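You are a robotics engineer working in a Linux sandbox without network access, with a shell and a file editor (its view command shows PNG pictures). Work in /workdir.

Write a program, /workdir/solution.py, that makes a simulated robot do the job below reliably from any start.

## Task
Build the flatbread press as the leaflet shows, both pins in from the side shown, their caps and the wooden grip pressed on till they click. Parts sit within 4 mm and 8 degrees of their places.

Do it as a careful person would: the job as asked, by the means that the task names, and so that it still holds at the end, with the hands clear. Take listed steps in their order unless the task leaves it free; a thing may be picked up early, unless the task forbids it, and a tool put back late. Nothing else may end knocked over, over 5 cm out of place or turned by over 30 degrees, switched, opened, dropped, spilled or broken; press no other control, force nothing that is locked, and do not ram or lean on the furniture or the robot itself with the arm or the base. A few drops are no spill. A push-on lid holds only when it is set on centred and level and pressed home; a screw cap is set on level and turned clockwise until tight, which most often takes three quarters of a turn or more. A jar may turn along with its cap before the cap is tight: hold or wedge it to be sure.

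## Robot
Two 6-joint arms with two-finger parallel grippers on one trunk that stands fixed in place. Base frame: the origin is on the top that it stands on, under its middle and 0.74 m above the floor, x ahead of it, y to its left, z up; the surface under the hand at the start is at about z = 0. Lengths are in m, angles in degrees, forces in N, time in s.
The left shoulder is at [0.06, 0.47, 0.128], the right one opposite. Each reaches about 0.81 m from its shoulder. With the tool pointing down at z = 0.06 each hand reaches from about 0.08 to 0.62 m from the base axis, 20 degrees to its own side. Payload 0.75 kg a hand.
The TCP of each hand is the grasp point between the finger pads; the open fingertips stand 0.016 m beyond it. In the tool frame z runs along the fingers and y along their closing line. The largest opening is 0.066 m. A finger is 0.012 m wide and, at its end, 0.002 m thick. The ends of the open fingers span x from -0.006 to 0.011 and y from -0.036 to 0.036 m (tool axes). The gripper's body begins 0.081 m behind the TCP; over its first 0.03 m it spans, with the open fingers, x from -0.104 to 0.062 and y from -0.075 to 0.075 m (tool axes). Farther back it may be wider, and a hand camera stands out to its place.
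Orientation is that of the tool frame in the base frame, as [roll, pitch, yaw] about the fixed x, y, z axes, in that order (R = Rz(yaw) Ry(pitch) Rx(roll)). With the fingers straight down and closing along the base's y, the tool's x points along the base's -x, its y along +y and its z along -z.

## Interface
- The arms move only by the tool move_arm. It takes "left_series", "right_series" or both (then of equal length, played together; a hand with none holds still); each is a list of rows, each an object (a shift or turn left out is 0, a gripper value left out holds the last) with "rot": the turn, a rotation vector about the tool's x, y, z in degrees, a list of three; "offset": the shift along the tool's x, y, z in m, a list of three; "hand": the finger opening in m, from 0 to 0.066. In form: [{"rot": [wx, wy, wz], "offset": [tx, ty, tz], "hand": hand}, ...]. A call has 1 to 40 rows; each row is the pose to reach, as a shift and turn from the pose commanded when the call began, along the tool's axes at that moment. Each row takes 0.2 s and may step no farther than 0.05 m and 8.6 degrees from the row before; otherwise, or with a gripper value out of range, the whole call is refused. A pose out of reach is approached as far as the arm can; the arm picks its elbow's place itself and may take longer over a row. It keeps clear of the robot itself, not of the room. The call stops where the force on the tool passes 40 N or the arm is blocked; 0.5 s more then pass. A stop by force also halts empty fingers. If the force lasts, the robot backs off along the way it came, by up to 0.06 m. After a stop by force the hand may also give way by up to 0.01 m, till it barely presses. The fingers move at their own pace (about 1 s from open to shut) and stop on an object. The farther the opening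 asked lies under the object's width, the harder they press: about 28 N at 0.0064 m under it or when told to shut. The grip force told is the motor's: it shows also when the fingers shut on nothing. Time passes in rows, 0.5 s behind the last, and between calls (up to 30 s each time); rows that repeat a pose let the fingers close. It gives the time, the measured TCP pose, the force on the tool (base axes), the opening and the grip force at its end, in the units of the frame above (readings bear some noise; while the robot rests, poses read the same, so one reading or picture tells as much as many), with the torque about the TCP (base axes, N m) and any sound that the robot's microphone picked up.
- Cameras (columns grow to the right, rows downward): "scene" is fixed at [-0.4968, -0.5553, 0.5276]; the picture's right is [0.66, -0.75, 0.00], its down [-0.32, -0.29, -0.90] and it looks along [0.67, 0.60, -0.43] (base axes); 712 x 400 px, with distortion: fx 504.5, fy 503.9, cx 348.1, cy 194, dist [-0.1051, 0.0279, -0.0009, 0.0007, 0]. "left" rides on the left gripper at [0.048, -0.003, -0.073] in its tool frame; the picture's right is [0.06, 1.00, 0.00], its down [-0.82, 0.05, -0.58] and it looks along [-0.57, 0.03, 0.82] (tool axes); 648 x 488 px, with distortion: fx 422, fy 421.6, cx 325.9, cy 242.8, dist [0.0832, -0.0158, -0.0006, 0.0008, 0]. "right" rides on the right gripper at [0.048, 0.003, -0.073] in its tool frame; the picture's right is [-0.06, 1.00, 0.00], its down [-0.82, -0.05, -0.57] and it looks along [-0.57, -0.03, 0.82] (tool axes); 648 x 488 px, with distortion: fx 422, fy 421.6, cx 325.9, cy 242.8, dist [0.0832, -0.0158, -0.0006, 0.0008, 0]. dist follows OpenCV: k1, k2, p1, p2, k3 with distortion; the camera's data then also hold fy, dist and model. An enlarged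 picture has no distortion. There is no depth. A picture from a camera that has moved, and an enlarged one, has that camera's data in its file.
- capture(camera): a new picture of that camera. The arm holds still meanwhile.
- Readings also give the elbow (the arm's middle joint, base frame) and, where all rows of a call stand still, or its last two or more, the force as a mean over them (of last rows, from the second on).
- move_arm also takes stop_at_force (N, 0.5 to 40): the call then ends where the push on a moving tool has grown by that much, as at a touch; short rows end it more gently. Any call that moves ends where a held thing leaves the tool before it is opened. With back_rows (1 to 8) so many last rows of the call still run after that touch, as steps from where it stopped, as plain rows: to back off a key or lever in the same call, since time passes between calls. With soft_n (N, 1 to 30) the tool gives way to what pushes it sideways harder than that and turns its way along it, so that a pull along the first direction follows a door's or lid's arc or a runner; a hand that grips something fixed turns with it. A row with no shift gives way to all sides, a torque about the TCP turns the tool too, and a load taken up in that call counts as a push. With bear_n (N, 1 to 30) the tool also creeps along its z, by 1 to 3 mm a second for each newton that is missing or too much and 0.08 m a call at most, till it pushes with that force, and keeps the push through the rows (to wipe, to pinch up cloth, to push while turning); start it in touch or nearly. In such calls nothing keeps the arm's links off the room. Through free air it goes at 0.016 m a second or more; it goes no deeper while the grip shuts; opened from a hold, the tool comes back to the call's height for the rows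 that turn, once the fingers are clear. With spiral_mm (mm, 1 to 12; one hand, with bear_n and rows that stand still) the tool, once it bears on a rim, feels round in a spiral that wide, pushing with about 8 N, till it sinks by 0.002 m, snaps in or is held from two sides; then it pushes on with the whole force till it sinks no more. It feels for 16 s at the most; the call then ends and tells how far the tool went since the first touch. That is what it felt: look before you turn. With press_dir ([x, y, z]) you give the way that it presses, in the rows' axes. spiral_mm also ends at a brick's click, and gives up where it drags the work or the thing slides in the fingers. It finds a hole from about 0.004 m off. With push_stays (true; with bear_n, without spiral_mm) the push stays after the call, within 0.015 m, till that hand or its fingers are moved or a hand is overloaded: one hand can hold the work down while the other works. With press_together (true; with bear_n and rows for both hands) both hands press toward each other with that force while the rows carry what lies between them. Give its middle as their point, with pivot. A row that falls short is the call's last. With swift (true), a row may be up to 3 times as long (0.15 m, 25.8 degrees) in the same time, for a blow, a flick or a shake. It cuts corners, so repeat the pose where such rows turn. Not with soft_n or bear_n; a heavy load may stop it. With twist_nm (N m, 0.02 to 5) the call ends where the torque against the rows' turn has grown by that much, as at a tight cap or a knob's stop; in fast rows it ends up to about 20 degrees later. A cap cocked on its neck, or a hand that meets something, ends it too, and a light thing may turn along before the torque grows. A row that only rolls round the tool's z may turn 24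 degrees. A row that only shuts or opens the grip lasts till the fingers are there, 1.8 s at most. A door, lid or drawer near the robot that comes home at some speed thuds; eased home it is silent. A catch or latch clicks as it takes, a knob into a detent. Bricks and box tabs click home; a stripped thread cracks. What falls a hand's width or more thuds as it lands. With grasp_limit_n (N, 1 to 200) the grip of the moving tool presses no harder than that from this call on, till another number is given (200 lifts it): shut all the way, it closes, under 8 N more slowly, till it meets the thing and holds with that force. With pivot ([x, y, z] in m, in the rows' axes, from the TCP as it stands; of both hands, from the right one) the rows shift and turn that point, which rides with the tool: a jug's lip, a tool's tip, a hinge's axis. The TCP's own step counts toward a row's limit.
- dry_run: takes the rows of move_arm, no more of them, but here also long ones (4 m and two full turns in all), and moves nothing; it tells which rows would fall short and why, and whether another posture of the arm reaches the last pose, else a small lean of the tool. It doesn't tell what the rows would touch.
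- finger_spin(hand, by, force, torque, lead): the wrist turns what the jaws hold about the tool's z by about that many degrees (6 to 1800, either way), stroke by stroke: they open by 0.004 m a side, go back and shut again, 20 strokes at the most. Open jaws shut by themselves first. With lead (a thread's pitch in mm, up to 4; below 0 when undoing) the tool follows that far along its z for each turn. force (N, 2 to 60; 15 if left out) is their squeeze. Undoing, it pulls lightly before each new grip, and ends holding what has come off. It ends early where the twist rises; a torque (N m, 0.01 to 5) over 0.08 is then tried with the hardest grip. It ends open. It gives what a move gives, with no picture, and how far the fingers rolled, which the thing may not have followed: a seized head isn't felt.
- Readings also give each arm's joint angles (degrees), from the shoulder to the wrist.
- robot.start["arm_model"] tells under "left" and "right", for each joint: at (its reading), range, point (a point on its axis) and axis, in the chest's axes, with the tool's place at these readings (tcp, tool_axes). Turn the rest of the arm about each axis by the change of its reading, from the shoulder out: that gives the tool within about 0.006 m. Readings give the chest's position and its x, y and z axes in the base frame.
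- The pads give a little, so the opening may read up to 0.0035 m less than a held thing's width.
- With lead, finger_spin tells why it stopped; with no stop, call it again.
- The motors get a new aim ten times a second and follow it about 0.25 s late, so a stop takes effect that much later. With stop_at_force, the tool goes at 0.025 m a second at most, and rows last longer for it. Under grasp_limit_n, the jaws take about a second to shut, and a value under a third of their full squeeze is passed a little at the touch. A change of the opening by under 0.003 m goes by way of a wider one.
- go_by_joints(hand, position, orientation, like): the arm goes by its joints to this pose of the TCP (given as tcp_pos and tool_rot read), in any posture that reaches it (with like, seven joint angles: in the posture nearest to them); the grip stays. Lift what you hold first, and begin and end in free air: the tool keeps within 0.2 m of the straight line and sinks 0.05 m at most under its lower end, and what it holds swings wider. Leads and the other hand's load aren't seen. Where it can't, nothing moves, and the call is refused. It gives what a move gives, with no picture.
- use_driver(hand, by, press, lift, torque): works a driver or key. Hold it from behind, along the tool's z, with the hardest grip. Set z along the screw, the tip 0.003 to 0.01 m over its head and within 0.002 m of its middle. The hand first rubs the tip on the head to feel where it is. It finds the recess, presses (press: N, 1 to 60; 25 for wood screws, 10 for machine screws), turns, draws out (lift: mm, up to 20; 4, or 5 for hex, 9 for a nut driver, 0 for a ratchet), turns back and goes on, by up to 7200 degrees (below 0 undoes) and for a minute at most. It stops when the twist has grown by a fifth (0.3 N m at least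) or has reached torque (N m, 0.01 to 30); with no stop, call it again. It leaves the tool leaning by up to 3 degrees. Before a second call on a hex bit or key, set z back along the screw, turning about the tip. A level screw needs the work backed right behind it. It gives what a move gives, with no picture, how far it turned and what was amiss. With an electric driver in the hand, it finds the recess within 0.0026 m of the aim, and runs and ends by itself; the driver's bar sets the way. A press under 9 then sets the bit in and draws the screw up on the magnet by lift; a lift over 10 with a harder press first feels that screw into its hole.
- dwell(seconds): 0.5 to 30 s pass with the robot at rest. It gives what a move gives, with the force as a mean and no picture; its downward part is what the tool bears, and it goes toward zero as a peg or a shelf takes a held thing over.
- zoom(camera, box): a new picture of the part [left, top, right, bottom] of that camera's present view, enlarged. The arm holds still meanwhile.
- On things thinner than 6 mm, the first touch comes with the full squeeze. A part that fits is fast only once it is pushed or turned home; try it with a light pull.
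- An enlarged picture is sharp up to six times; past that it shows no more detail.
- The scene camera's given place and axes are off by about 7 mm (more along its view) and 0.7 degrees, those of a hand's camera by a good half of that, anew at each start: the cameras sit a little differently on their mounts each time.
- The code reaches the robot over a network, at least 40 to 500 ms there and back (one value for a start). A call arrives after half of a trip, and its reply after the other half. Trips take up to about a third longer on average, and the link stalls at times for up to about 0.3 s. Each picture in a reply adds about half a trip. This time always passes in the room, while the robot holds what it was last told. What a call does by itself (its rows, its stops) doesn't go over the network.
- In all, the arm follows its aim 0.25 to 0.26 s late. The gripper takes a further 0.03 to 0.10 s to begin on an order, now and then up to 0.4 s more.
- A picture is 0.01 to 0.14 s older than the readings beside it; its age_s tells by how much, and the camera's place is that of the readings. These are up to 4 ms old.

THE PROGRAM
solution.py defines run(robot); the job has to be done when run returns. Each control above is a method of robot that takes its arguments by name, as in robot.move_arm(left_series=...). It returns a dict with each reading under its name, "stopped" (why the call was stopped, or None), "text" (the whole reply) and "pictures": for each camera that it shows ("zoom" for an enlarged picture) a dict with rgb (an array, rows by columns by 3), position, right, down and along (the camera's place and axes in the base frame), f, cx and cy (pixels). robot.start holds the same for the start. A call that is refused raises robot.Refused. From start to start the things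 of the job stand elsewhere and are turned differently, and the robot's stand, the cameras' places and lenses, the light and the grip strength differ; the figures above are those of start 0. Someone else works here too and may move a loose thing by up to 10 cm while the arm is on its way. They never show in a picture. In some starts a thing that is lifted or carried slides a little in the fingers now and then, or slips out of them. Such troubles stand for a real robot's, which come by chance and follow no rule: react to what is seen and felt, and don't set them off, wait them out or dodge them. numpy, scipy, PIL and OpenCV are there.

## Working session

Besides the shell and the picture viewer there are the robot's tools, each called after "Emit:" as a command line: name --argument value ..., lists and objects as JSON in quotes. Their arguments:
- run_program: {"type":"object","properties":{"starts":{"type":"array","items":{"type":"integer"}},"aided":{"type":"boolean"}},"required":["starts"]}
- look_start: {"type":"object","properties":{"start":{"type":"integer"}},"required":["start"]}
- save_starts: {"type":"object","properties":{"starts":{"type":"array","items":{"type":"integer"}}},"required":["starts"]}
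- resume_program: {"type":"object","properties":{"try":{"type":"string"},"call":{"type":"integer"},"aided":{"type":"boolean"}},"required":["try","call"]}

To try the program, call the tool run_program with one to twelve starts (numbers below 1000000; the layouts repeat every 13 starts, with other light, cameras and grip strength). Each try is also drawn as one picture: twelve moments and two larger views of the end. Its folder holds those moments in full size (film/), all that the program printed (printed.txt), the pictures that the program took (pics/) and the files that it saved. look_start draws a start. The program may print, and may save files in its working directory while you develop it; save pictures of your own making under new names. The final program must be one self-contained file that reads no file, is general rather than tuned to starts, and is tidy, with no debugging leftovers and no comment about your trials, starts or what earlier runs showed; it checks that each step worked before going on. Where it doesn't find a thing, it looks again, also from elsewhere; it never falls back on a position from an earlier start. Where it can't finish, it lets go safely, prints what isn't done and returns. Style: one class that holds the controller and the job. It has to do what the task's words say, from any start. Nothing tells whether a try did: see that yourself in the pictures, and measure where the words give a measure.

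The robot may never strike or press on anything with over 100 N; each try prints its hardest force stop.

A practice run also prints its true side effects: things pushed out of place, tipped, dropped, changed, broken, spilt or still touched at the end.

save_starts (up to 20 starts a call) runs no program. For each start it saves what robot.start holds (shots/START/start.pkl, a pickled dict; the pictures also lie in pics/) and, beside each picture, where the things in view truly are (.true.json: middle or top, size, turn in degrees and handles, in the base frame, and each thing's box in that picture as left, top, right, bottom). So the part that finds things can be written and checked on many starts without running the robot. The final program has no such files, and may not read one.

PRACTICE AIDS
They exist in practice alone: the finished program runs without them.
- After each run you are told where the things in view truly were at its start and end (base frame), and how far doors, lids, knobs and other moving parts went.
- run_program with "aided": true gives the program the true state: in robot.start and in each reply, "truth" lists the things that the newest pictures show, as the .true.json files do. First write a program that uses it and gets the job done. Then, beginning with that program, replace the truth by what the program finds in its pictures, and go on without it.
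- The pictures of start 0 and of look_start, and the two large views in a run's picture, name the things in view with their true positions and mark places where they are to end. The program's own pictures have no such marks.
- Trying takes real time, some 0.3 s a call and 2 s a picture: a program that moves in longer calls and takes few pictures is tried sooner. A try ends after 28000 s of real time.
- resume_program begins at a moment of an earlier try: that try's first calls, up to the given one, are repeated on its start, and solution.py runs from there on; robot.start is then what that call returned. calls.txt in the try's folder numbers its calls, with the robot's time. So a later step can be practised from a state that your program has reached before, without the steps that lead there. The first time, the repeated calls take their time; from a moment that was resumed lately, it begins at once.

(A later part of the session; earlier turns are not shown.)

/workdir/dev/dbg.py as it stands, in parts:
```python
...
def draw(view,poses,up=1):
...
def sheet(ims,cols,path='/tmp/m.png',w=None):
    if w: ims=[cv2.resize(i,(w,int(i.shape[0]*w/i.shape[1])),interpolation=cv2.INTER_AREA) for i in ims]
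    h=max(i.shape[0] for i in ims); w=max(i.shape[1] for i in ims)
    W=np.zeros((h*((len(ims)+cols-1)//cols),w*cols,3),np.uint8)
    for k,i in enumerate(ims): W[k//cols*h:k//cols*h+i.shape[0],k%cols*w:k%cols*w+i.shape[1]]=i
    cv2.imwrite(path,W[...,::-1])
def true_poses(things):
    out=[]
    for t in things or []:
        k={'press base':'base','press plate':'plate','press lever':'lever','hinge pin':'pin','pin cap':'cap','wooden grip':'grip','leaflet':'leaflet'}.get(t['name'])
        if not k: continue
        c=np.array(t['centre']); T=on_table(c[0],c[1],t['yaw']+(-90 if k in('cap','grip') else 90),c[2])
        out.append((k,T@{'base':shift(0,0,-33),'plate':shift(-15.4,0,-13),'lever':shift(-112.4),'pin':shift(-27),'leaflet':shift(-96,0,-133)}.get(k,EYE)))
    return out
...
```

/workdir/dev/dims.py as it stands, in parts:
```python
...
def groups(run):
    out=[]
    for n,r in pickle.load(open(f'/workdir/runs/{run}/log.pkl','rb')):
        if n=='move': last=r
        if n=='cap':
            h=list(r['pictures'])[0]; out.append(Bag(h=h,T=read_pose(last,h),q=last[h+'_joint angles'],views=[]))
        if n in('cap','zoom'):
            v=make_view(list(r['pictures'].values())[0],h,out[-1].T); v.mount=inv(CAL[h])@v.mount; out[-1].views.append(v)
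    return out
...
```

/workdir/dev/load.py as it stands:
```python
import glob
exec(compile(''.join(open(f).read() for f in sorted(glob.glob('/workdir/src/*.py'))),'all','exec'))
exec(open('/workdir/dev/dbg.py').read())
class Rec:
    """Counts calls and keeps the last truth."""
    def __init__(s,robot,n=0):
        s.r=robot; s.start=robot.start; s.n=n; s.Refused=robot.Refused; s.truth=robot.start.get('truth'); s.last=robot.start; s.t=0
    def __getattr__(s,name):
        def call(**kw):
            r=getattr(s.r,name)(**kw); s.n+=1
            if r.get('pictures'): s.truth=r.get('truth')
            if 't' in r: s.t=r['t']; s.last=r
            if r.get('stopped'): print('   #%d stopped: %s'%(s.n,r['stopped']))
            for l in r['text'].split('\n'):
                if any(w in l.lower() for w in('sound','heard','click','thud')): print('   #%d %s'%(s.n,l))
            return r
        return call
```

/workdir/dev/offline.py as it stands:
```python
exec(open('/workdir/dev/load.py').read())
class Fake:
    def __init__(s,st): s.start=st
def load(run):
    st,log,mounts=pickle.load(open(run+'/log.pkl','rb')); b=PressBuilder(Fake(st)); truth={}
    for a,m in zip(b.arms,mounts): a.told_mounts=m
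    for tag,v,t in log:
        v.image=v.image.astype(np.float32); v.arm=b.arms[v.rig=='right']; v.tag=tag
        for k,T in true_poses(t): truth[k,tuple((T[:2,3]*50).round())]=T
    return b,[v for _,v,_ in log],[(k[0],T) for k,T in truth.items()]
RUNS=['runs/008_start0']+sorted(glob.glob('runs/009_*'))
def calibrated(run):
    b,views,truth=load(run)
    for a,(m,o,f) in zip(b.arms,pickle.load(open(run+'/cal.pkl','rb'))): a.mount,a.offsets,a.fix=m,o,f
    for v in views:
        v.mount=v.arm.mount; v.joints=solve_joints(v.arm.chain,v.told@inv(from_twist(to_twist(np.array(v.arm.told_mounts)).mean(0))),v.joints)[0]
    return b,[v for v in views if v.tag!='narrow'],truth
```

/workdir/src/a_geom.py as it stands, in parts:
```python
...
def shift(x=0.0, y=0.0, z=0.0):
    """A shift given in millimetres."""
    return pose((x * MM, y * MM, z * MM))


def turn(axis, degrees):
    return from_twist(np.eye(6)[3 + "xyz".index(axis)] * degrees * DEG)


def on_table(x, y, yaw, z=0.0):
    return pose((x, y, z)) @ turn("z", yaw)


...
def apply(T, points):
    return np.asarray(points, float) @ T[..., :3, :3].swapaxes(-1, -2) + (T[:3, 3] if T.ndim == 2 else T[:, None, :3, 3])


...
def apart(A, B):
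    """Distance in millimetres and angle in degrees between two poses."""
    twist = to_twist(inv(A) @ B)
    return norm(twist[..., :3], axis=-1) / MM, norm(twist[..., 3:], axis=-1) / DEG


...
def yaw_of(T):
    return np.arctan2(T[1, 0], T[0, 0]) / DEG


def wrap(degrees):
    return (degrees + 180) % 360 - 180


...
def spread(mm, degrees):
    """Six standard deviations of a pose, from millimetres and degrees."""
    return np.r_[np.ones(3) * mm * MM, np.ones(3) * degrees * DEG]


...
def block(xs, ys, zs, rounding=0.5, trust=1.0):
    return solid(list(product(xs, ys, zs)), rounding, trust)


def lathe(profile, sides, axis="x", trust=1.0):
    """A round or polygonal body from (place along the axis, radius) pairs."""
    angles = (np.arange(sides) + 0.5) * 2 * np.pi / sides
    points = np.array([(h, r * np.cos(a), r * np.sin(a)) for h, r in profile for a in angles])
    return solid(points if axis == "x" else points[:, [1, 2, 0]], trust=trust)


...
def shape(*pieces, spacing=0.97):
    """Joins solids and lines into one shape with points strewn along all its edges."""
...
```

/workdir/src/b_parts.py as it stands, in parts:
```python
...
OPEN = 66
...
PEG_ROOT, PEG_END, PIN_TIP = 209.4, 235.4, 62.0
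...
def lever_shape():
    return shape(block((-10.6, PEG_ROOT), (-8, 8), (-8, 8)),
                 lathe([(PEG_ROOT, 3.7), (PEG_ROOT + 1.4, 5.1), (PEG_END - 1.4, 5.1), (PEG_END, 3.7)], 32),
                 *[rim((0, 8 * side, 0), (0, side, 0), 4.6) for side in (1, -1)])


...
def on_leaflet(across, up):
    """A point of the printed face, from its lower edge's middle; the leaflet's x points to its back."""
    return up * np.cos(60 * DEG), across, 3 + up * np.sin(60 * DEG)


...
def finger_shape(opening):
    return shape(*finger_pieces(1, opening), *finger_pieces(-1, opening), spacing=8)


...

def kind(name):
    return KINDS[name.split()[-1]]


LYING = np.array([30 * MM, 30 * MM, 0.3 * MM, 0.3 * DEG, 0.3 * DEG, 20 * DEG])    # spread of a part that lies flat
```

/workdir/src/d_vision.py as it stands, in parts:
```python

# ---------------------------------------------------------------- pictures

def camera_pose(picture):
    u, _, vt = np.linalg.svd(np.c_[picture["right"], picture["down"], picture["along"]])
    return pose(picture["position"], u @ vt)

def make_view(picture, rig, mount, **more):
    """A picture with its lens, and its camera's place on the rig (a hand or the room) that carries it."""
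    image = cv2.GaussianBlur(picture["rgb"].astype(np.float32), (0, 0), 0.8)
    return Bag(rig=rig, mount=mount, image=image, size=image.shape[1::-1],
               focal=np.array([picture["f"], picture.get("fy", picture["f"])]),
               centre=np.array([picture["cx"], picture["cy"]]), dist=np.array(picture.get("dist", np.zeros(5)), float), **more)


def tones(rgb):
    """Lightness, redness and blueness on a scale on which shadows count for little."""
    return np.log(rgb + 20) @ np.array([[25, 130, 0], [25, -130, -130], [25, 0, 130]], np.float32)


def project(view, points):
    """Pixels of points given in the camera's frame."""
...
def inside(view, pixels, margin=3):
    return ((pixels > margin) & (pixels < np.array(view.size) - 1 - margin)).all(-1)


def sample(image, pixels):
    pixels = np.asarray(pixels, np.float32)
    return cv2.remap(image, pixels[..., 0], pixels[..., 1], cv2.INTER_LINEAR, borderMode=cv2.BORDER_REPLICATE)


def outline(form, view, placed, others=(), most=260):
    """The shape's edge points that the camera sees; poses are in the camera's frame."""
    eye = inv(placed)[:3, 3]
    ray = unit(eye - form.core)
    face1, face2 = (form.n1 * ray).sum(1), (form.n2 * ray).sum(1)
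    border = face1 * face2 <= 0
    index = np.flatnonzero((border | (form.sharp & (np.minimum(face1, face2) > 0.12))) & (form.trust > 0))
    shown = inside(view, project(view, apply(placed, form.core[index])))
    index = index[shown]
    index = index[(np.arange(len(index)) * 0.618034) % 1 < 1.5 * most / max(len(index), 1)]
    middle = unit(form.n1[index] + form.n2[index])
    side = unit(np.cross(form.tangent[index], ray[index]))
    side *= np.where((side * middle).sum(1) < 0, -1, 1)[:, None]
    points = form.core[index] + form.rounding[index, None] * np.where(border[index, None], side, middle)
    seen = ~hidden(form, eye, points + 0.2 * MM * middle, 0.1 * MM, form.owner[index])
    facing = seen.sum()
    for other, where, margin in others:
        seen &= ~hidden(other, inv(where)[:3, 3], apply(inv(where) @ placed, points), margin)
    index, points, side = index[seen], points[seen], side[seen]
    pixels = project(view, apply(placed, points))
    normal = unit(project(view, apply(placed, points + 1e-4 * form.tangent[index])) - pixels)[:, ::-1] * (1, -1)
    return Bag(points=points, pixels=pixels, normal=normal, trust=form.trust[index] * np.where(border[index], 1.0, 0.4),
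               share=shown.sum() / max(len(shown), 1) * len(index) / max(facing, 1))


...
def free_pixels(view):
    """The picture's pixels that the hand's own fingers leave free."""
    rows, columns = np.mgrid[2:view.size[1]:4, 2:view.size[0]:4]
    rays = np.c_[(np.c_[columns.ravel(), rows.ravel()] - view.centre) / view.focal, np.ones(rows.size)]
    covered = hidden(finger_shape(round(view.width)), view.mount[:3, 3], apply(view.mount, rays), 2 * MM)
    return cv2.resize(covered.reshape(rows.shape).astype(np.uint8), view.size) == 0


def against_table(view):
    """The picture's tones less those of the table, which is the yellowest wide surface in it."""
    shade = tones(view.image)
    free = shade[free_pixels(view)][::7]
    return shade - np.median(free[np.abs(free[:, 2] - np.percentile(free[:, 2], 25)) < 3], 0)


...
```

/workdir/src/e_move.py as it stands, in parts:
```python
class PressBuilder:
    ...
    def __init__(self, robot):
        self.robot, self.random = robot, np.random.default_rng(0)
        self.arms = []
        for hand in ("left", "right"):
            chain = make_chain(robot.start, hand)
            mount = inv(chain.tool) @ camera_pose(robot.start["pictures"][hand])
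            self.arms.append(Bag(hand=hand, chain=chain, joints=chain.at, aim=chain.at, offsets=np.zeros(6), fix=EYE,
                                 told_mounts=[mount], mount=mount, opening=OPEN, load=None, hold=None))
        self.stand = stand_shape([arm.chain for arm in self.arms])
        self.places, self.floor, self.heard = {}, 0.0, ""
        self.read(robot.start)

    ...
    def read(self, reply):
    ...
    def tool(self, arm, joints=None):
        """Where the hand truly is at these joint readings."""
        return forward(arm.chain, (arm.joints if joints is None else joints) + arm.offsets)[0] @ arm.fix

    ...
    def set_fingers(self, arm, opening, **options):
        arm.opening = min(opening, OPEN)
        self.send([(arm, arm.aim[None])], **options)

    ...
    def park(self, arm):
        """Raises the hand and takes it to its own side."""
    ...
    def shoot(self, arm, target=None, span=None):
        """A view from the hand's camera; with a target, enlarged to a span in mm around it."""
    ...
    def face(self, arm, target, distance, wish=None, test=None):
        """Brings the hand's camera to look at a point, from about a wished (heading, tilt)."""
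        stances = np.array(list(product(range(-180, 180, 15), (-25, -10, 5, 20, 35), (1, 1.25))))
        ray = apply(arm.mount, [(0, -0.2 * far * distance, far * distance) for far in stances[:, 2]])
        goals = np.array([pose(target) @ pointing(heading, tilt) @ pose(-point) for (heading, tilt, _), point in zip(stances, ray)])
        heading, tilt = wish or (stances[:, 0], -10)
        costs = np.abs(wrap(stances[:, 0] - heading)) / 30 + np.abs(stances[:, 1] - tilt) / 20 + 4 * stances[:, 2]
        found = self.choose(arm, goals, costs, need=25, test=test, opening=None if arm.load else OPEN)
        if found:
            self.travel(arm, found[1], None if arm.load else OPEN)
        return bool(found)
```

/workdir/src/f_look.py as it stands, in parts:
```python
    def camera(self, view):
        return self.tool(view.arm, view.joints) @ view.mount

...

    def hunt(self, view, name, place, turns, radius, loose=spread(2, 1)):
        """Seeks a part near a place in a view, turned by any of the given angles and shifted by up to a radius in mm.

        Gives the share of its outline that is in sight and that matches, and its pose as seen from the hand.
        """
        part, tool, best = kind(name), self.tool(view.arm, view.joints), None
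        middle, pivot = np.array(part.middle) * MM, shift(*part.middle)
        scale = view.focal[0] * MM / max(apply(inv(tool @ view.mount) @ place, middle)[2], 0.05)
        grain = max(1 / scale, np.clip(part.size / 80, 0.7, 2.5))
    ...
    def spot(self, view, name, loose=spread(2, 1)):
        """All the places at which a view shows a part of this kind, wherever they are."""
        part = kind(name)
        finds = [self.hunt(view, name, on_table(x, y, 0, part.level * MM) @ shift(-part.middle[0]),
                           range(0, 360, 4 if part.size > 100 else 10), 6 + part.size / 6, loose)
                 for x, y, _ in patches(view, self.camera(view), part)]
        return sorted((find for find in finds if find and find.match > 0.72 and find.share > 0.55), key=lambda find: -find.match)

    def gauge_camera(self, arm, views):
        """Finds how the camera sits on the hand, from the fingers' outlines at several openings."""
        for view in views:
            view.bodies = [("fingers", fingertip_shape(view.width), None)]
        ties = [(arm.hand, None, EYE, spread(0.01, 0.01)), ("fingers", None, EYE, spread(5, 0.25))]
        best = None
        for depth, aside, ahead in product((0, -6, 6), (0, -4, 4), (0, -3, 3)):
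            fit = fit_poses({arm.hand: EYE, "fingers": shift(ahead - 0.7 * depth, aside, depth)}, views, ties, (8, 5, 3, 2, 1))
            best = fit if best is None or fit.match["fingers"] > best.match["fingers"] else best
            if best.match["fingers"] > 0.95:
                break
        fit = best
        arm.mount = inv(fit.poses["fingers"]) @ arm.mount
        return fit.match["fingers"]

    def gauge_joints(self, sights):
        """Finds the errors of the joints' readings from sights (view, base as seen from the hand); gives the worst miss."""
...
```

View /tmp/m0.png

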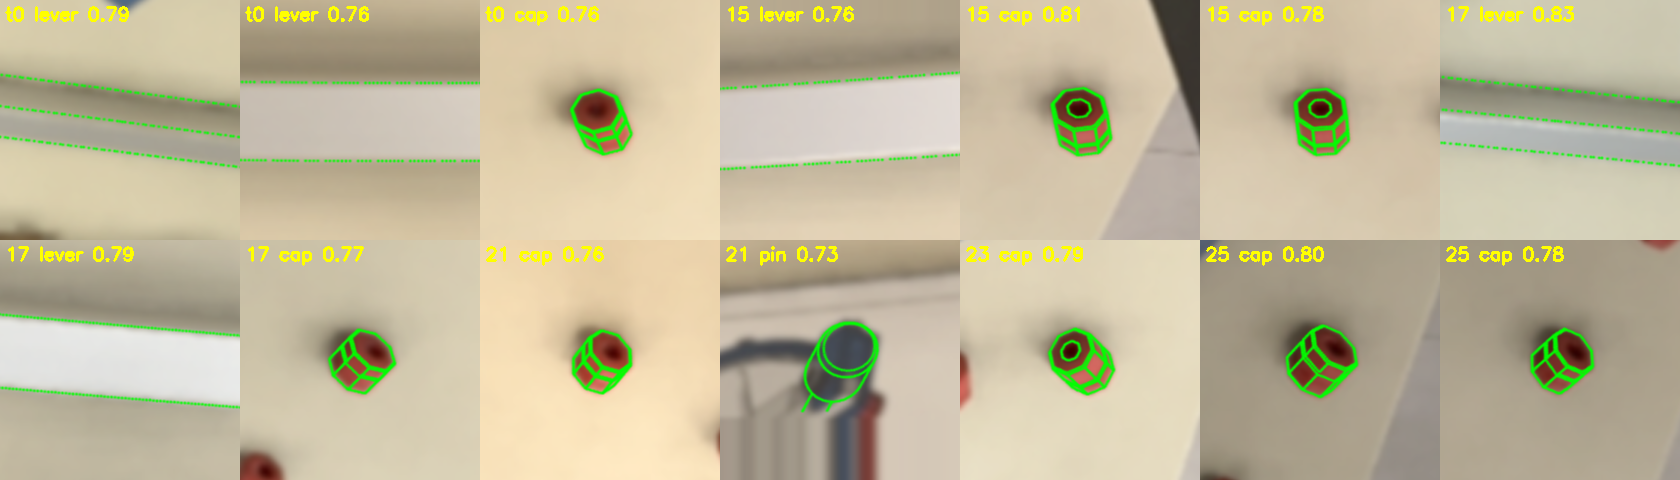

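```bash
cd /workdir; cat > /tmp/t2.py <<'E'
exec(open('/workdir/dev/offline.py').read())
def bare_table(b,views):
    grid=np.mgrid[-0.4:0.7:0.01,-0.5:0.5:0.01,0:1].reshape(3,110,100).transpose(1,2,0); bare=np.zeros(grid.shape[:2],np.float32)
    for v in views:
        d=against_table(v); ok=(np.abs(d[...,2])<7)&(np.abs(d[...,1])<12)&(d[...,0]>-45)&free_pixels(v)
        ok=cv2.erode(ok.astype(np.uint8),np.ones((5,5)))
        P=apply(inv(b.camera(v)),grid); px=project(v,P)
        bare=np.maximum(bare,sample(ok,px)*inside(v,px)*(P[...,2]>0.05)*(norm(P,axis=2)<0.6))
    return grid,bare
ims=[];ims2=[]
for run in RUNS:
    b,views,truth=calibrated(run); t0=time.time(); grid,bare=bare_table(b,views)
    cell=np.mgrid[-25:26,-25:26,0:1].reshape(3,51,51).transpose(1,2,0)*10.; o=[]
    for yaw in np.r_[-30:31:2,150:211:2]:
        x,y,_=np.abs(apply(turn('z',-yaw),cell)-(70,0,0)).transpose(2,0,1); out=np.maximum(x-70,y-210)
        ahead=apply(turn('z',-yaw),cell)[...,0]
        k=np.where(out<-3,-1.,np.where((out>3)&(out<30)&(ahead<120),np.where(y>210,2,1),0))
        s=cv2.filter2D(bare,-1,k.astype(np.float32),borderType=cv2.BORDER_CONSTANT); i=np.unravel_index(s.argmax(),s.shape); o.append((s.max(),*grid[i][:2],yaw))
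    o.sort(reverse=True); sc,x,y,yaw=o[0]; T=on_table(x,y,yaw); alt=[q for q in o if abs(q[3]-yaw)>90][0]
    print(run[-2:],np.round(o[0],2),np.round(alt,2),[fmt(inv(q)@T) for k,q in truth if k=='leaflet'],round(time.time()-t0,1))
    im=np.dstack([bare*200]*3).astype(np.uint8); im=cv2.resize(im,None,fx=3,fy=3,interpolation=0)
    c=apply(T,np.array([(0,-210,0),(0,210,0),(150,210,0),(150,-210,0)])*MM); cv2.polylines(im,[np.int32((c[:,[1,0]]+(0.5,0.4))*300+1)],True,(255,0,0)); ims.append(im)
    u,w=np.meshgrid(np.arange(220,-220,-1.),np.arange(200,-10,-1.)); P=np.dstack(on_leaflet(u,w))*MM; best=None
    for v in views:
        px=project(v,apply(inv(b.camera(v))@T,P)); m=inside(v,px)*sample(free_pixels(v).astype(np.uint8),px); s=m[110:200,270:380].mean()+0.3*m.mean()
        if best is None or s>best[0]: best=(s,(sample(v.image,px)*m[...,None]).astype(np.uint8))
    ims2.append(best[1])
sheet(ims,5,'/tmp/m0.png'); sheet(ims2,4,'/tmp/m1.png',w=400)
E
python3 /tmp/t2.py
```

```text
t0 [192.     0.41   0.05  -4.  ] [132.    -0.05   0.05 178.  ] ['[4.2 43.4 0.0 | 0.0 0.0 -3.0]'] 0.7
14 [213.    -0.07   0.09 184.  ] [156.     0.4    0.15   2.  ] ['[-1.8 9.7 0.0 | 0.0 0.0 3.0]'] 0.6
15 [224.    -0.08  -0.05 178.  ] [146.     0.36   0.07   2.  ] ['[-6.0 0.2 0.0 | 0.0 0.0 -1.0]'] 0.6
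16 [188.     0.41  -0.04  -2.  ] [131.    -0.05   0.05 178.  ] ['[-3.8 -45.3 0.0 | 0.0 0.0 1.0]'] 0.6
17 [256.     0.34  -0.08  -4.  ] [132.    -0.05   0.05 178.  ] ['[2.8 -5.0 0.0 | 0.0 0.0 4.0]'] 0.6
18 [219.     0.34  -0.06   2.  ] [131.    -0.05  -0.13 178.  ] ['[3.3 10.2 0.0 | 0.0 0.0 0.0]'] 0.6
19 [202.    -0.1    0.14 182.  ] [147.     0.35  -0.1   -2.  ] ['[2.0 16.0 0.0 | 0.0 0.0 2.0]'] 0.6
20 [217.     0.38  -0.09   4.  ] [121.    -0.06  -0.17 178.  ] ['[-9.7 -3.8 0.0 | 0.0 0.0 -1.0]'] 0.6
21 [238.    -0.09  -0.04 182.  ] [146.     0.35  -0.2    2.  ] ['[4.2 6.2 0.0 | 0.0 0.0 0.0]'] 0.7
22 [202.     0.41   0.05   2.  ] [131.    -0.05   0.12 182.  ] ['[-5.6 40.6 0.0 | 0.0 0.0 0.0]'] 0.7
23 [200.    -0.11   0.08 186.  ] [146.     0.35  -0.2    2.  ] ['[3.6 -0.9 0.0 | 0.0 0.0 1.0]'] 0.7
24 [214.    -0.12   0.13 182.  ] [146.     0.31  -0.26   2.  ] ['[-5.8 9.8 0.0 | 0.0 0.0 1.0]'] 0.6
25 [236.    -0.11   0.04 178.  ] [146.     0.3   -0.08   2.  ] ['[1.0 1.3 0.0 | 0.0 0.0 -1.0]'] 0.7
```

View /tmp/m0.png

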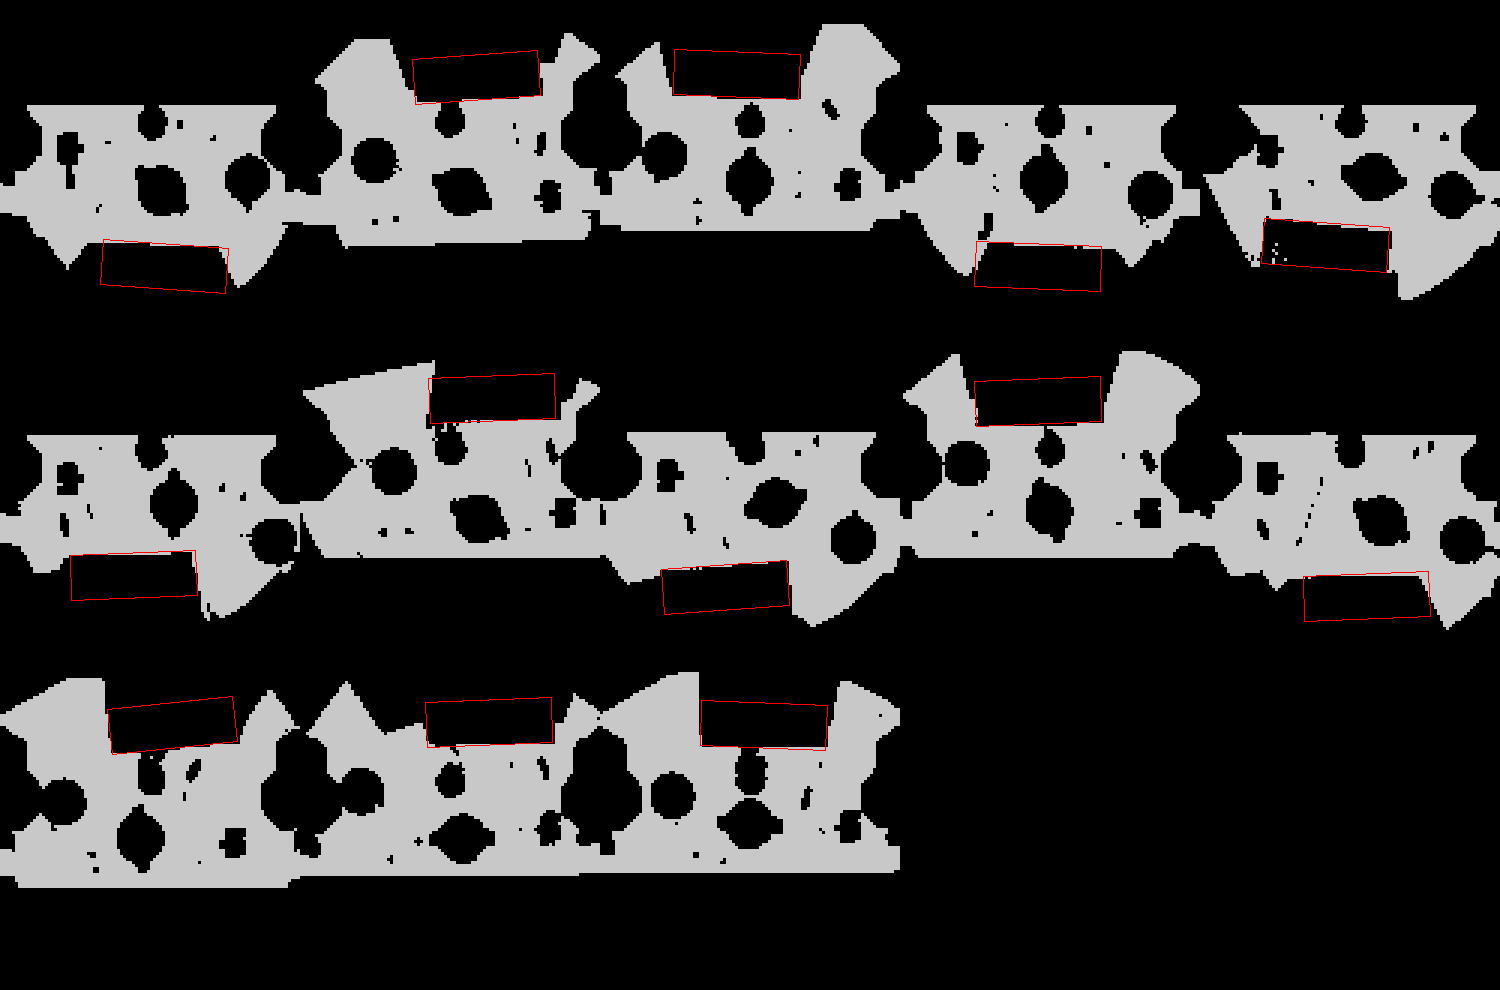

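View /tmp/m1.png

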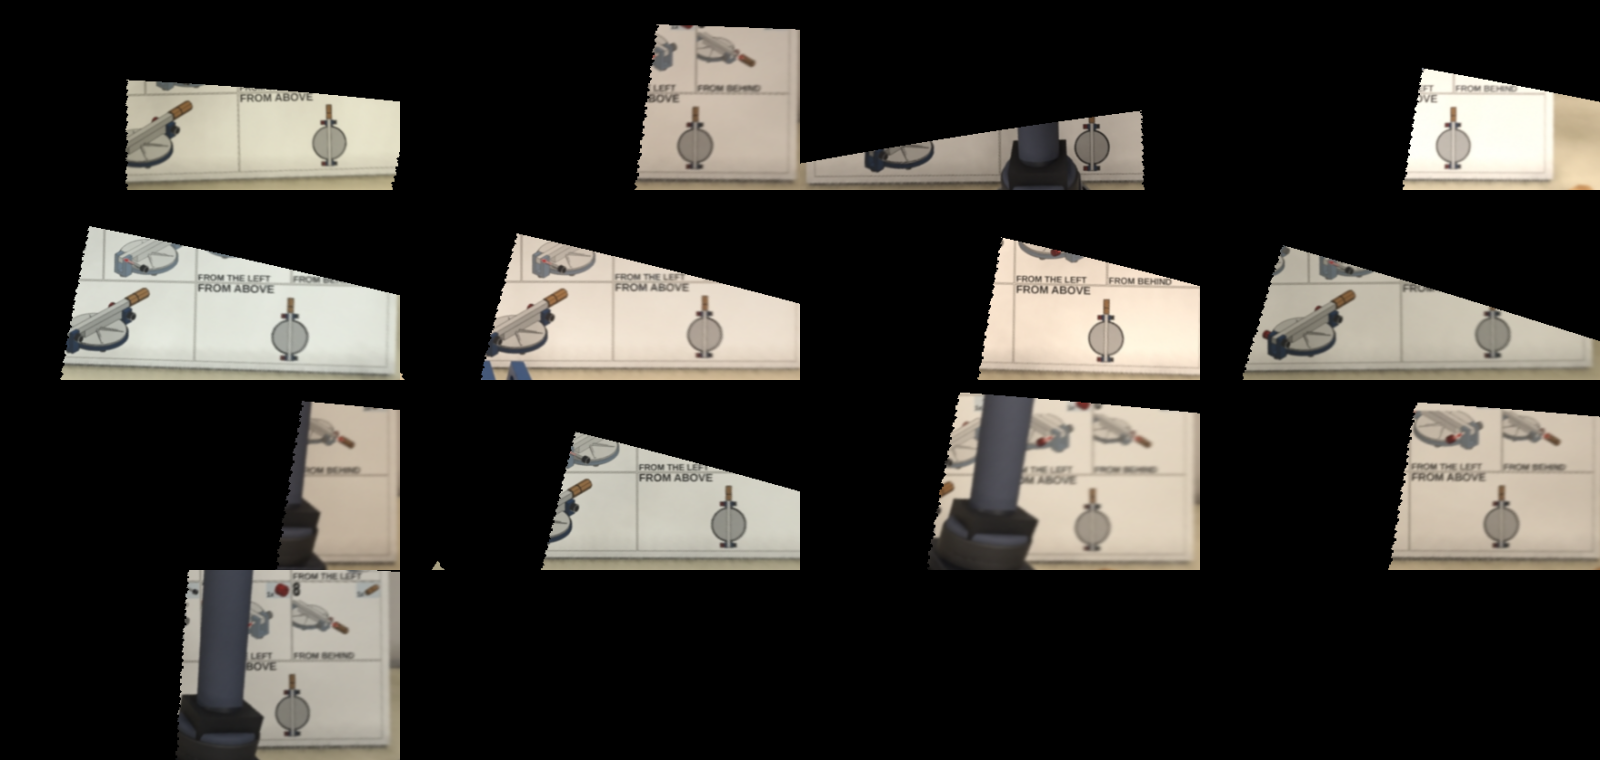

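```bash
cd /workdir; python3 - <<'E'
s=open('src/b_parts.py').read()
s=s.replace('''    return shape(block((-10.6, PEG_ROOT), (-8, 8), (-8, 8)),
                 lathe([(PEG_ROOT, 3.7), (PEG_ROOT + 1.4, 5.1), (PEG_END - 1.4, 5.1), (PEG_END, 3.7)], 32),
                 *[rim((0, 8 * side, 0), (0, side, 0), 4.6) for side in (1, -1)])
''','''    form = shape(block((-10.6, PEG_ROOT), (-8, 8), (-8, 8)),
                 lathe([(PEG_ROOT, 3.7), (PEG_ROOT + 1.4, 5.1), (PEG_END - 1.4, 5.1), (PEG_END, 3.7)], 32),
                 *[rim((0, 8 * side, 0), (0, side, 0), 4.6) for side in (1, -1)])
    form.trust *= np.where((np.abs(form.core[:, 0] - 100 * MM) < 90 * MM), 0.2, 1)    # only its ends tell where it lies lengthwise
    return form
''')
s=s.replace('''LYING = np.array([30 * MM, 30 * MM, 0.3 * MM, 0.3 * DEG, 0.3 * DEG, 20 * DEG])    # spread of a part that lies flat
''','''LYING = spread((30, 30, 0.3), (0.3, 0.3, 20))    # how a part may lie on the table
PAD = shift(3.5, 0, 10)                          # the middle of the finger pads' ends
''')
open('src/b_parts.py','w').write(s)
s=open('src/d_vision.py').read()
s=s.replace("""    index = index[shown]
""","""    share = form.trust[index] @ shown / max(form.trust[index].sum(), 1)
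    index = index[shown]
""").replace("facing = seen.sum()","facing = form.trust[index] @ seen").replace("share=shown.sum() / max(len(shown), 1) * len(index) / max(facing, 1))","share=share * form.trust[index].sum() / max(facing, 1))")
s+='''

def shows_bore(view, seen, half):
    """Whether the end of a cap or grip that faces the camera has a dark hole; None if no end faces it well."""
    eye = (inv(seen) @ view.mount)[:3, 3]
    if abs(eye[0]) - half * MM < 0.25 * norm(eye):
        return None
    angles = np.arange(16) * np.pi / 8
    rings = [[(np.sign(eye[0]) * half, r * np.cos(a), r * np.sin(a)) for a in angles] for r in (2, 7.5)]
    inner, outer = np.median(tones(sample(view.image, project(view, apply(inv(view.mount) @ seen, np.array(rings) * MM))))[..., 0], 1)
    return outer - inner


def leaflet_place(bare):
    """The leaflet's pose: where its footprint best fills a bay in the map of bare table."""
    cells, best = np.mgrid[-25:26, -25:26, 0:1].reshape(3, 51, 51).transpose(1, 2, 0) * 10, (-np.inf, None)
    for yaw in range(0, 360, 2):
        back, aside, _ = apply(turn("z", -yaw), cells).transpose(2, 0, 1)
        outside = np.maximum(np.abs(back - 70) - 70, np.abs(aside) - 210)
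        border = (outside > 3) & (outside < 25) & (back < 120)
        kernel = np.where(outside < -3, -4, border * np.where(np.abs(aside) > 210, 2, 1))
        score = cv2.filter2D(bare, -1, kernel.astype(np.float32), borderType=cv2.BORDER_CONSTANT)
        if score.max() > best[0]:
            best = score.max(), on_table(*TABLE_GRID.reshape(-1, 3)[score.argmax(), :2], yaw)
    return best[1]


def bare_table(view, camera):
    """Which cells of the table's grid a view shows to be bare."""
    shade = against_table(view)
    plain = (np.abs(shade[..., 1:]) < (12, 7)).all(2) & (shade[..., 0] > -45) & free_pixels(view)
    points = apply(inv(camera), TABLE_GRID)
    pixels = project(view, points)
    shown = inside(view, pixels) & (points[..., 2] > 0.05) & (norm(points, axis=2) < 0.6)
    return sample(cv2.erode(plain.astype(np.float32), np.ones((5, 5))), pixels) * shown
'''
s=s.replace("# ---------------------------------------------------------------- pictures\n","""# ---------------------------------------------------------------- pictures

TABLE_GRID = np.mgrid[-40:70, -50:50, 0:1].reshape(3, 110, 100).transpose(1, 2, 0) * 0.01

""")
open('src/d_vision.py','w').write(s)
s=open('src/f_look.py').read()
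s=s.replace("loose=spread(2, 1)","loose=spread(1, 0.25)")
s=s.replace('''        fit = best
        arm.mount = inv(fit.poses["fingers"]) @ arm.mount
        return fit.match["fingers"]
''','''        if best.match["fingers"] > 0.88:
            arm.mount = inv(best.poses["fingers"]) @ arm.mount
        return best.match["fingers"] > 0.88
''')
s+='''
    def look_for_base(self, arm, round_):
        """Gauges the hand's camera over the middle of the table, and finds the base from there."""
        side = np.sign(arm.chain.points[0, 1])
        gauged = False
        for x, y, heading in ((0.19, 0.04, -90), (0.2, -0.06, -60), (0.17, 0.14, -120), (0.26, 0.04, -30), (0.1, 0.1, -150)):
            if self.face(arm, (x, y * side, 0), 0.36, ((heading + 25 * round_) * side, -10)):
                views = [self.shoot(arm)]
                if not gauged:
                    self.set_fingers(arm, 24, rest=3)
                    gauged = self.gauge_camera(arm, views + [self.shoot(arm)])
                    views[0].mount = arm.mount
                finds = self.spot(views[0], "base", spread(10, 4)) if gauged else []
                if finds and finds[0].match > 0.78:
                    self.places["base"] = finds[0].place
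                    return views[0], finds[0].seen
        raise RuntimeError("the base is not found")

    def calibrate(self):
        """Looks at the base from many postures of both arms, to learn where the hands truly are."""
        for round_ in range(3):
            sights = []
            for arm in self.arms:
                side = np.sign(arm.chain.points[0, 1])
                sights.append(self.look_for_base(arm, round_))
                for heading, tilt, distance in ((-15, -10, 0.28), (-50, 5, 0.26), (-90, -25, 0.26), (-125, 20, 0.27),
                                                (-165, -10, 0.28), (-75, 20, 0.3), (-140, -10, 0.3), (-35, -10, 0.3)):
                    if sum(view.arm is arm for view, _ in sights) < 6 and self.face(
                            arm, apply(self.places["base"], (0, 0, 0.03)), distance, (heading * side, tilt)):
                        view = self.shoot(arm)
                        self.bare = np.maximum(self.bare, 0)
                        self.views.append(view)
                        for find in self.spot(view, "base", spread(8, 3))[:1]:
                            if find.match > 0.78:
                                sights.append((view, find.seen))
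                                self.places["base"] = find.place
                self.park(arm)
            misses = self.gauge_joints(sights)
            good = [sight for sight, miss in zip(sights, misses) if miss < 3.5]
            if all(sum(view.arm is arm for view, _ in good) >= 5 for arm in self.arms):
                self.gauge_joints(good)
                return
        raise RuntimeError("the views of the base don't agree")

    def note(self, name, finds):
        """Enters found parts under the names of their kind that have no place yet."""
        for find in finds:
            known = [T for other, T in self.places.items() if other.split()[-1] == name]
            wanted = [other for other in PARTS if other.split()[-1] == name and other not in self.places]
            centre = apply(find.place, np.array(kind(name).middle) * MM)
            clear = all(gap(kind(other).form, self.places[other], centre[None] + (0, 0, 0.004))[0] > 0
                        for other in ("leaflet", "rest", "base") if other in self.places and other != name and (name, other) != ("pin", "rest"))
            if wanted and clear and self.on_top(centre) and all(norm(T[:2, 3] - find.place[:2, 3]) > 0.017 for T in known):
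                self.places[wanted[0]] = find.place

    def on_top(self, points, margin=0.0):
        """Whether points lie over the table, by a margin."""
        return (np.atleast_2d(points)[:, :2] @ self.table[:, :2].T + self.table[:, 2]).max() < -margin

    def stations(self, arm):
        """Points of the table on an arm's side that a search looks at, each with a heading."""
        side = np.sign(arm.chain.points[0, 1])
        return [((x, y * side, 0), heading * side) for x, y, heading in (
            (0.27, 0.19, -20), (0.22, 0.34, -75), (0.04, 0.27, -100), (0.12, 0.16, -90),
            (0.16, 0.27, 20), (0.02, 0.14, -150), (0.33, 0.3, -120), (0.2, 0.02, -90), (0.08, 0.3, -30))]

    def survey(self):
        """Maps the table, the leaflet's stand and all the loose parts."""
        fresh = []
        for arm in self.arms:
            for target, heading in self.stations(arm)[:4]:
                if self.face(arm, target, 0.33, (heading, -10)):
                    fresh.append(self.shoot(arm))
            self.park(arm)
        bare = np.max([bare_table(view, self.camera(view)) for view in self.views + fresh], 0).astype(np.float32)
        self.table = ConvexHull(TABLE_GRID[cv2.morphologyEx(bare, cv2.MORPH_OPEN, np.ones((5, 5))) > 0.5][:, :2]).equations
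        self.places["leaflet"] = leaflet_place(bare)
        for name in ("plate", "lever", "pin", "cap", "grip"):
            finds = [find for view in fresh for find in self.spot(view, name)]
            self.note(name, sorted(finds, key=lambda find: -find.match * find.share))
            if name == "pin":
                self.search("low pin")
                self.search("high pin")
                first, second = self.places["low pin"], self.places["high pin"]
                self.places["rest"] = on_table(*(first + second)[:2, 3] / 2, yaw_of(first + second), 0.016)
        for name in PARTS:
            self.search(name)
        self.floor = 0.0

    def search(self, name, near=None):
        """Looks from place after place for a part whose place isn't known, first round where it was last."""
        spots = [(arm, *station) for arm in self.arms for station in self.stations(arm)[::-1]]
        if near is not None:
            arm = min(self.arms, key=lambda arm: norm(arm.chain.points[0] - near) + bool(arm.load))
            spots.sort(key=lambda spot: (spot[0] is not arm, norm(near - spot[1])))
            spots = [(arm, near, heading) for heading in (-60 * np.sign(arm.chain.points[0, 1]), -130 * np.sign(arm.chain.points[0, 1]))] + spots
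        for arm, target, heading in spots:
            if name in self.places:
                return
            if not arm.load and self.face(arm, target, 0.3, (heading, -10)):
                self.note(name.split()[-1], self.spot(self.shoot(arm), name))
        if name not in self.places:
            raise RuntimeError(f"the {name} is not found")

    def inspect(self, arm, name):
        """Takes a close, whole look at a loose part, and finds it anew if it has gone."""
        part = kind(name)
        for attempt in range(6):
            place = self.places[name]
            centre = apply(place, np.array(part.middle) * MM)
            lens = make_view(self.robot.start["pictures"][arm.hand], arm.hand, arm.mount)

            def whole(_, joints):
                camera = inv(self.tool(arm, joints) @ arm.mount)
                screens = [(finger_shape(OPEN), inv(arm.mount), 4 * MM), (self.stand, camera, 0)]
                return outline(part.form, lens, camera @ place, screens, 80).share > (0.97 if attempt < 3 else 0.8)

            across = 90 if part.size > 100 else 0
            heading = min((yaw_of(place) + across + flip + 25 * (attempt % 3) * (-1) ** attempt for flip in (0, 180)),
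                          key=lambda h: abs(wrap(h + 70 * np.sign(arm.chain.points[0, 1]))))
            if not self.face(arm, centre, 0.16 + part.size * 0.45 * MM, (heading, 5), whole):
                continue
            view = self.shoot(arm, centre, part.size + 55)
            find = self.hunt(view, name, place, range(0, 360, 4 if part.size > 100 else 10), 14 + part.size / 8)
            if find and find.match > 0.72 and find.share > 0.8:
                self.places[name] = find.place
                if name.split()[-1] not in ("cap", "grip"):
                    return
                half = np.max(part.form.skin[:, 0]) / MM
                bored = shows_bore(view, find.seen, half)
                print("bore", name, bored, (inv(find.seen) @ view.mount)[0, 3] > 0)
                if bored is not None:
                    if (bored > 12) != ((inv(find.seen) @ view.mount)[0, 3] > 0):
                        self.places[name] = find.place @ turn("z", 180)
                    return
            else:
                del self.places[name]
                self.search(name, centre)
        raise RuntimeError(f"the {name} can't be made out")
'''
s=s.replace("                        self.bare = np.maximum(self.bare, 0)\n","")
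open('src/f_look.py','w').write(s)
s=open('src/e_move.py').read()
s=s.replace('''        self.places, self.floor, self.heard = {}, 0.0, ""
''','''        self.places = {"leaflet": shift(310)}    # till it is seen, the far side of the table is left to the leaflet
        self.floor = 0.07                        # and till the parts are seen, the hands stay over all of them
        self.views, self.table, self.mounted, self.heard = [], None, [], ""
''')
s=s.replace("(0, -0.2 * far * distance, far * distance)","(0, -0.18 * far * distance, far * distance)")
open('src/e_move.py','w').write(s)
s=open('src/b_parts.py').read()
s=s.replace('''def kind(name):''','''PARTS = "base", "plate", "low pin", "low cap", "lever", "high pin", "high cap", "grip"


def kind(name):''').replace("}\n\n\nPARTS","}\nPARTS")
open('src/b_parts.py','w').write(s)
E
cat >> dev/load.py <<'E'
class Dev(PressBuilder):
    """Saves overlays and checkpoints."""
    quiet=False
    def snap(s,im,tag):
        os.makedirs('ov',exist_ok=True); cv2.putText(im,'#%d %s'%(s.robot.n,tag),(5,18),0,0.55,(255,255,0),2); cv2.imwrite('ov/%04d_%s.jpg'%(s.robot.n,tag.split()[0]),im[...,::-1],[1,92])
    def hunt(s,view,name,*a,**k):
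        f=super().hunt(view,name,*a,**k)
        if f and s.table is not None and s.floor==0: s.snap(draw(view,{view.rig:EYE,name:f.seen}),'%s %.2f %.2f'%(name.replace(' ','_'),f.match,f.share))
        return f
    def report(s,tag):
        out=[]
        for n,T in s.places.items():
            c=[(apart(Q,T),Q) for k,Q in s.truths() if k==n.split()[-1]]
            if c: d,Q=min(c,key=lambda x:x[0][0]); out.append('%s %.0f/%.0f'%(n,*d))
        print('#%d t=%.0f %s:'%(s.robot.n,s.robot.t,tag),', '.join(out))
    def truths(s): return true_poses(s.robot.all_truth.values())
    def save(s,tag):
        d={k:v for k,v in s.__dict__.items() if k not in('robot','views')}
        pickle.dump((s.robot.n,{k:v for k,v in s.robot.start.items()},d),open('ck_%s.pkl'%tag,'wb')); print('checkpoint',tag,'call',s.robot.n)
def resume(robot,path,cls=Dev):
    n,start,d=pickle.load(open('/workdir/runs/'+path,'rb')); r=Rec(robot,n); r.start=start
    b=cls.__new__(cls); b.__dict__.update(d); b.robot=r; b.views=[]; return b
E
python3 - <<'E'
s=open('/workdir/dev/load.py').read()
s=s.replace("s.last=robot.start; s.t=0","s.last=robot.start; s.t=0; s.all_truth={}")
s=s.replace("""            if r.get('pictures'): s.truth=r.get('truth')
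""","""            if r.get('pictures'):
                s.truth=r.get('truth')
                for t in s.truth or []:
                    two=t['name'] in('hinge pin','pin cap')
                    s.all_truth[t['name'],tuple(np.round(np.array(t['centre'])*50)) if two else 0]=t
""")
open('/workdir/dev/load.py','w').write(s)
E
cat > solution.py <<'E'
exec(open('/workdir/dev/load.py').read())
def run(robot):
    b=Dev(Rec(robot))
    for arm in b.arms: b.park(arm)
    b.calibrate(); b.report('cal'); b.survey(); b.report('survey'); b.save('survey')
    for name in PARTS[1:]:
        arm=b.arms[int(b.places[name][1,3]<0)]; b.inspect(arm,name)
    b.report('close'); print(time.process_time())
E
```

```text
(no output)
```

Emit:
run_program --starts '[3,0,1]' --aided true

```text
start 3: the program ran to its end; ended at 282 s after 124 calls; force stops 0; side effects: none; picture: runs/010_start3/film.png
truly, at the start (base frame, m): press base middle [0.191, -0.023, 0.033], turned -96.0 degrees; press plate middle [0.26, 0.329, 0.013], turned -103.0 degrees; press lever middle [0.124, -0.165, 0.008], turned -100.0 degrees; hinge pin middle [0.058, -0.276, 0.016], turned 0.0 degrees; hinge pin middle [0.122, -0.276, 0.016], turned 0.0 degrees; wooden grip middle [0.341, -0.208, 0.012], turned -97.0 degrees; pin cap middle [0.03, 0.128, 0.01], turned -42.0 degrees; pin cap middle [0.147, 0.188, 0.01], turned -20.0 degrees
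truly, at the end (base frame, m): press base middle [0.191, -0.023, 0.033], turned -96.0 degrees; press plate middle [0.26, 0.329, 0.013], turned -103.0 degrees; press lever middle [0.124, -0.165, 0.008], turned -100.0 degrees; hinge pin middle [0.058, -0.276, 0.016], turned 0.0 degrees; hinge pin middle [0.122, -0.276, 0.016], turned 0.0 degrees; wooden grip middle [0.341, -0.208, 0.012], turned -97.0 degrees; pin cap middle [0.03, 0.128, 0.01], turned -42.0 degrees; pin cap middle [0.147, 0.188, 0.01], turned -20.0 degrees; leaflet middle [0.512, 0.0, 0.133], turned -93.0 degrees
#38 t=78 cal: leaflet 106/3, base 2/0
#84 t=186 survey: leaflet 6/1, base 2/0, plate 4/1, lever 6/1, low pin 5/1, high pin 5/1, low cap 4/178, high cap 2/0, grip 5/1
checkpoint survey call 84
bore low cap 0.13967896 False
bore high cap 1.1661377 False
bore grip 29.31311 True
#124 t=282 close: leaflet 6/1, base 2/0, plate 3/0, low pin 5/2, high pin 5/0, low cap 4/1, high cap 4/0, grip 4/1, lever 3/0
47.725491122

start 0: the program ran to its end; ended at 187 s after 102 calls; force stops 0; side effects: none; picture: runs/010_start0/film.png
truly, at the start (base frame, m): press base middle [0.223, 0.034, 0.033], turned 139.0 degrees; press plate middle [0.203, 0.317, 0.013], turned -88.0 degrees; press lever middle [0.18, -0.164, 0.008], turned -98.0 degrees; hinge pin middle [0.058, -0.276, 0.016], turned 0.0 degrees; hinge pin middle [0.122, -0.276, 0.016], turned 0.0 degrees; wooden grip middle [0.184, -0.272, 0.012], turned -84.0 degrees; pin cap middle [0.009, 0.094, 0.01], turned -24.0 degrees; pin cap middle [0.053, 0.206, 0.01], turned 17.0 degrees; leaflet middle [0.501, 0.005, 0.133], turned -91.0 degrees
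truly, at the end (base frame, m): press base middle [0.223, 0.034, 0.033], turned 139.0 degrees; press plate middle [0.203, 0.317, 0.013], turned -88.0 degrees; press lever middle [0.18, -0.164, 0.008], turned -98.0 degrees; hinge pin middle [0.058, -0.276, 0.016], turned 0.0 degrees; hinge pin middle [0.122, -0.276, 0.016], turned 0.0 degrees; wooden grip middle [0.184, -0.272, 0.012], turned -84.0 degrees; pin cap middle [0.009, 0.094, 0.01], turned -24.0 degrees; pin cap middle [0.053, 0.206, 0.01], turned 17.0 degrees; leaflet middle [0.501, 0.005, 0.133], turned -91.0 degrees
#34 t=60 cal: leaflet 95/1, base 4/1
#88 t=164 survey: leaflet 6/1, base 4/1, plate 5/1, low pin 2/1, high pin 2/1, low cap 4/3, high cap 5/1, grip 2/0, lever 2/0
checkpoint survey call 88
bore low cap 0.33062744 False
bore high cap 0.99694824 False
bore grip 7.7019043 True
#102 t=187 close: leaflet 6/1, base 4/1, plate 4/1, low pin 2/2, high pin 3/1, low cap 4/1, high cap 4/1, grip 2/180, lever 3/0
36.935457772

start 1: the program ran to its end; ended at 160 s after 70 calls; force stops 0; side effects: none; picture: runs/010_start1/film.png
truly, at the start (base frame, m): press base middle [0.238, 0.03, 0.033], turned -27.0 degrees; press plate middle [0.129, -0.239, 0.013], turned -28.0 degrees; press lever middle [0.135, 0.212, 0.008], turned 91.0 degrees; hinge pin middle [0.292, 0.326, 0.016], turned 180.0 degrees; hinge pin middle [0.228, 0.326, 0.016], turned 180.0 degrees; wooden grip middle [0.086, 0.299, 0.012], turned 76.0 degrees; pin cap middle [0.313, -0.191, 0.01], turned 180.0 degrees; pin cap middle [0.327, -0.256, 0.01], turned 167.0 degrees
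truly, at the end (base frame, m): press base middle [0.238, 0.03, 0.033], turned -27.0 degrees; press plate middle [0.129, -0.239, 0.013], turned -28.0 degrees; press lever middle [0.135, 0.212, 0.008], turned 91.0 degrees; hinge pin middle [0.292, 0.326, 0.016], turned 180.0 degrees; hinge pin middle [0.228, 0.326, 0.016], turned 180.0 degrees; wooden grip middle [0.086, 0.299, 0.012], turned 76.0 degrees; pin cap middle [0.313, -0.191, 0.01], turned 180.0 degrees; pin cap middle [0.327, -0.256, 0.01], turned 167.0 degrees; leaflet middle [-0.168, 0.098, 0.133], turned 91.0 degrees
#38 t=85 cal: leaflet 395/179, base 4/2
#56 t=117 survey: leaflet 8/1, base 4/2, plate 9/1, lever 6/2, low pin 11/2, high pin 10/1, low cap 11/2, high cap 11/1, grip 8/2
checkpoint survey call 56
bore low cap 0.7638855 False
bore high cap 0.7458496 False
bore grip -0.046295166 False
#70 t=159 close: leaflet 8/1, base 4/2, plate 7/2, lever 6/2, low pin 9/1, high pin 9/1, low cap 10/1, high cap 12/2, grip 8/2
30.041345241
```

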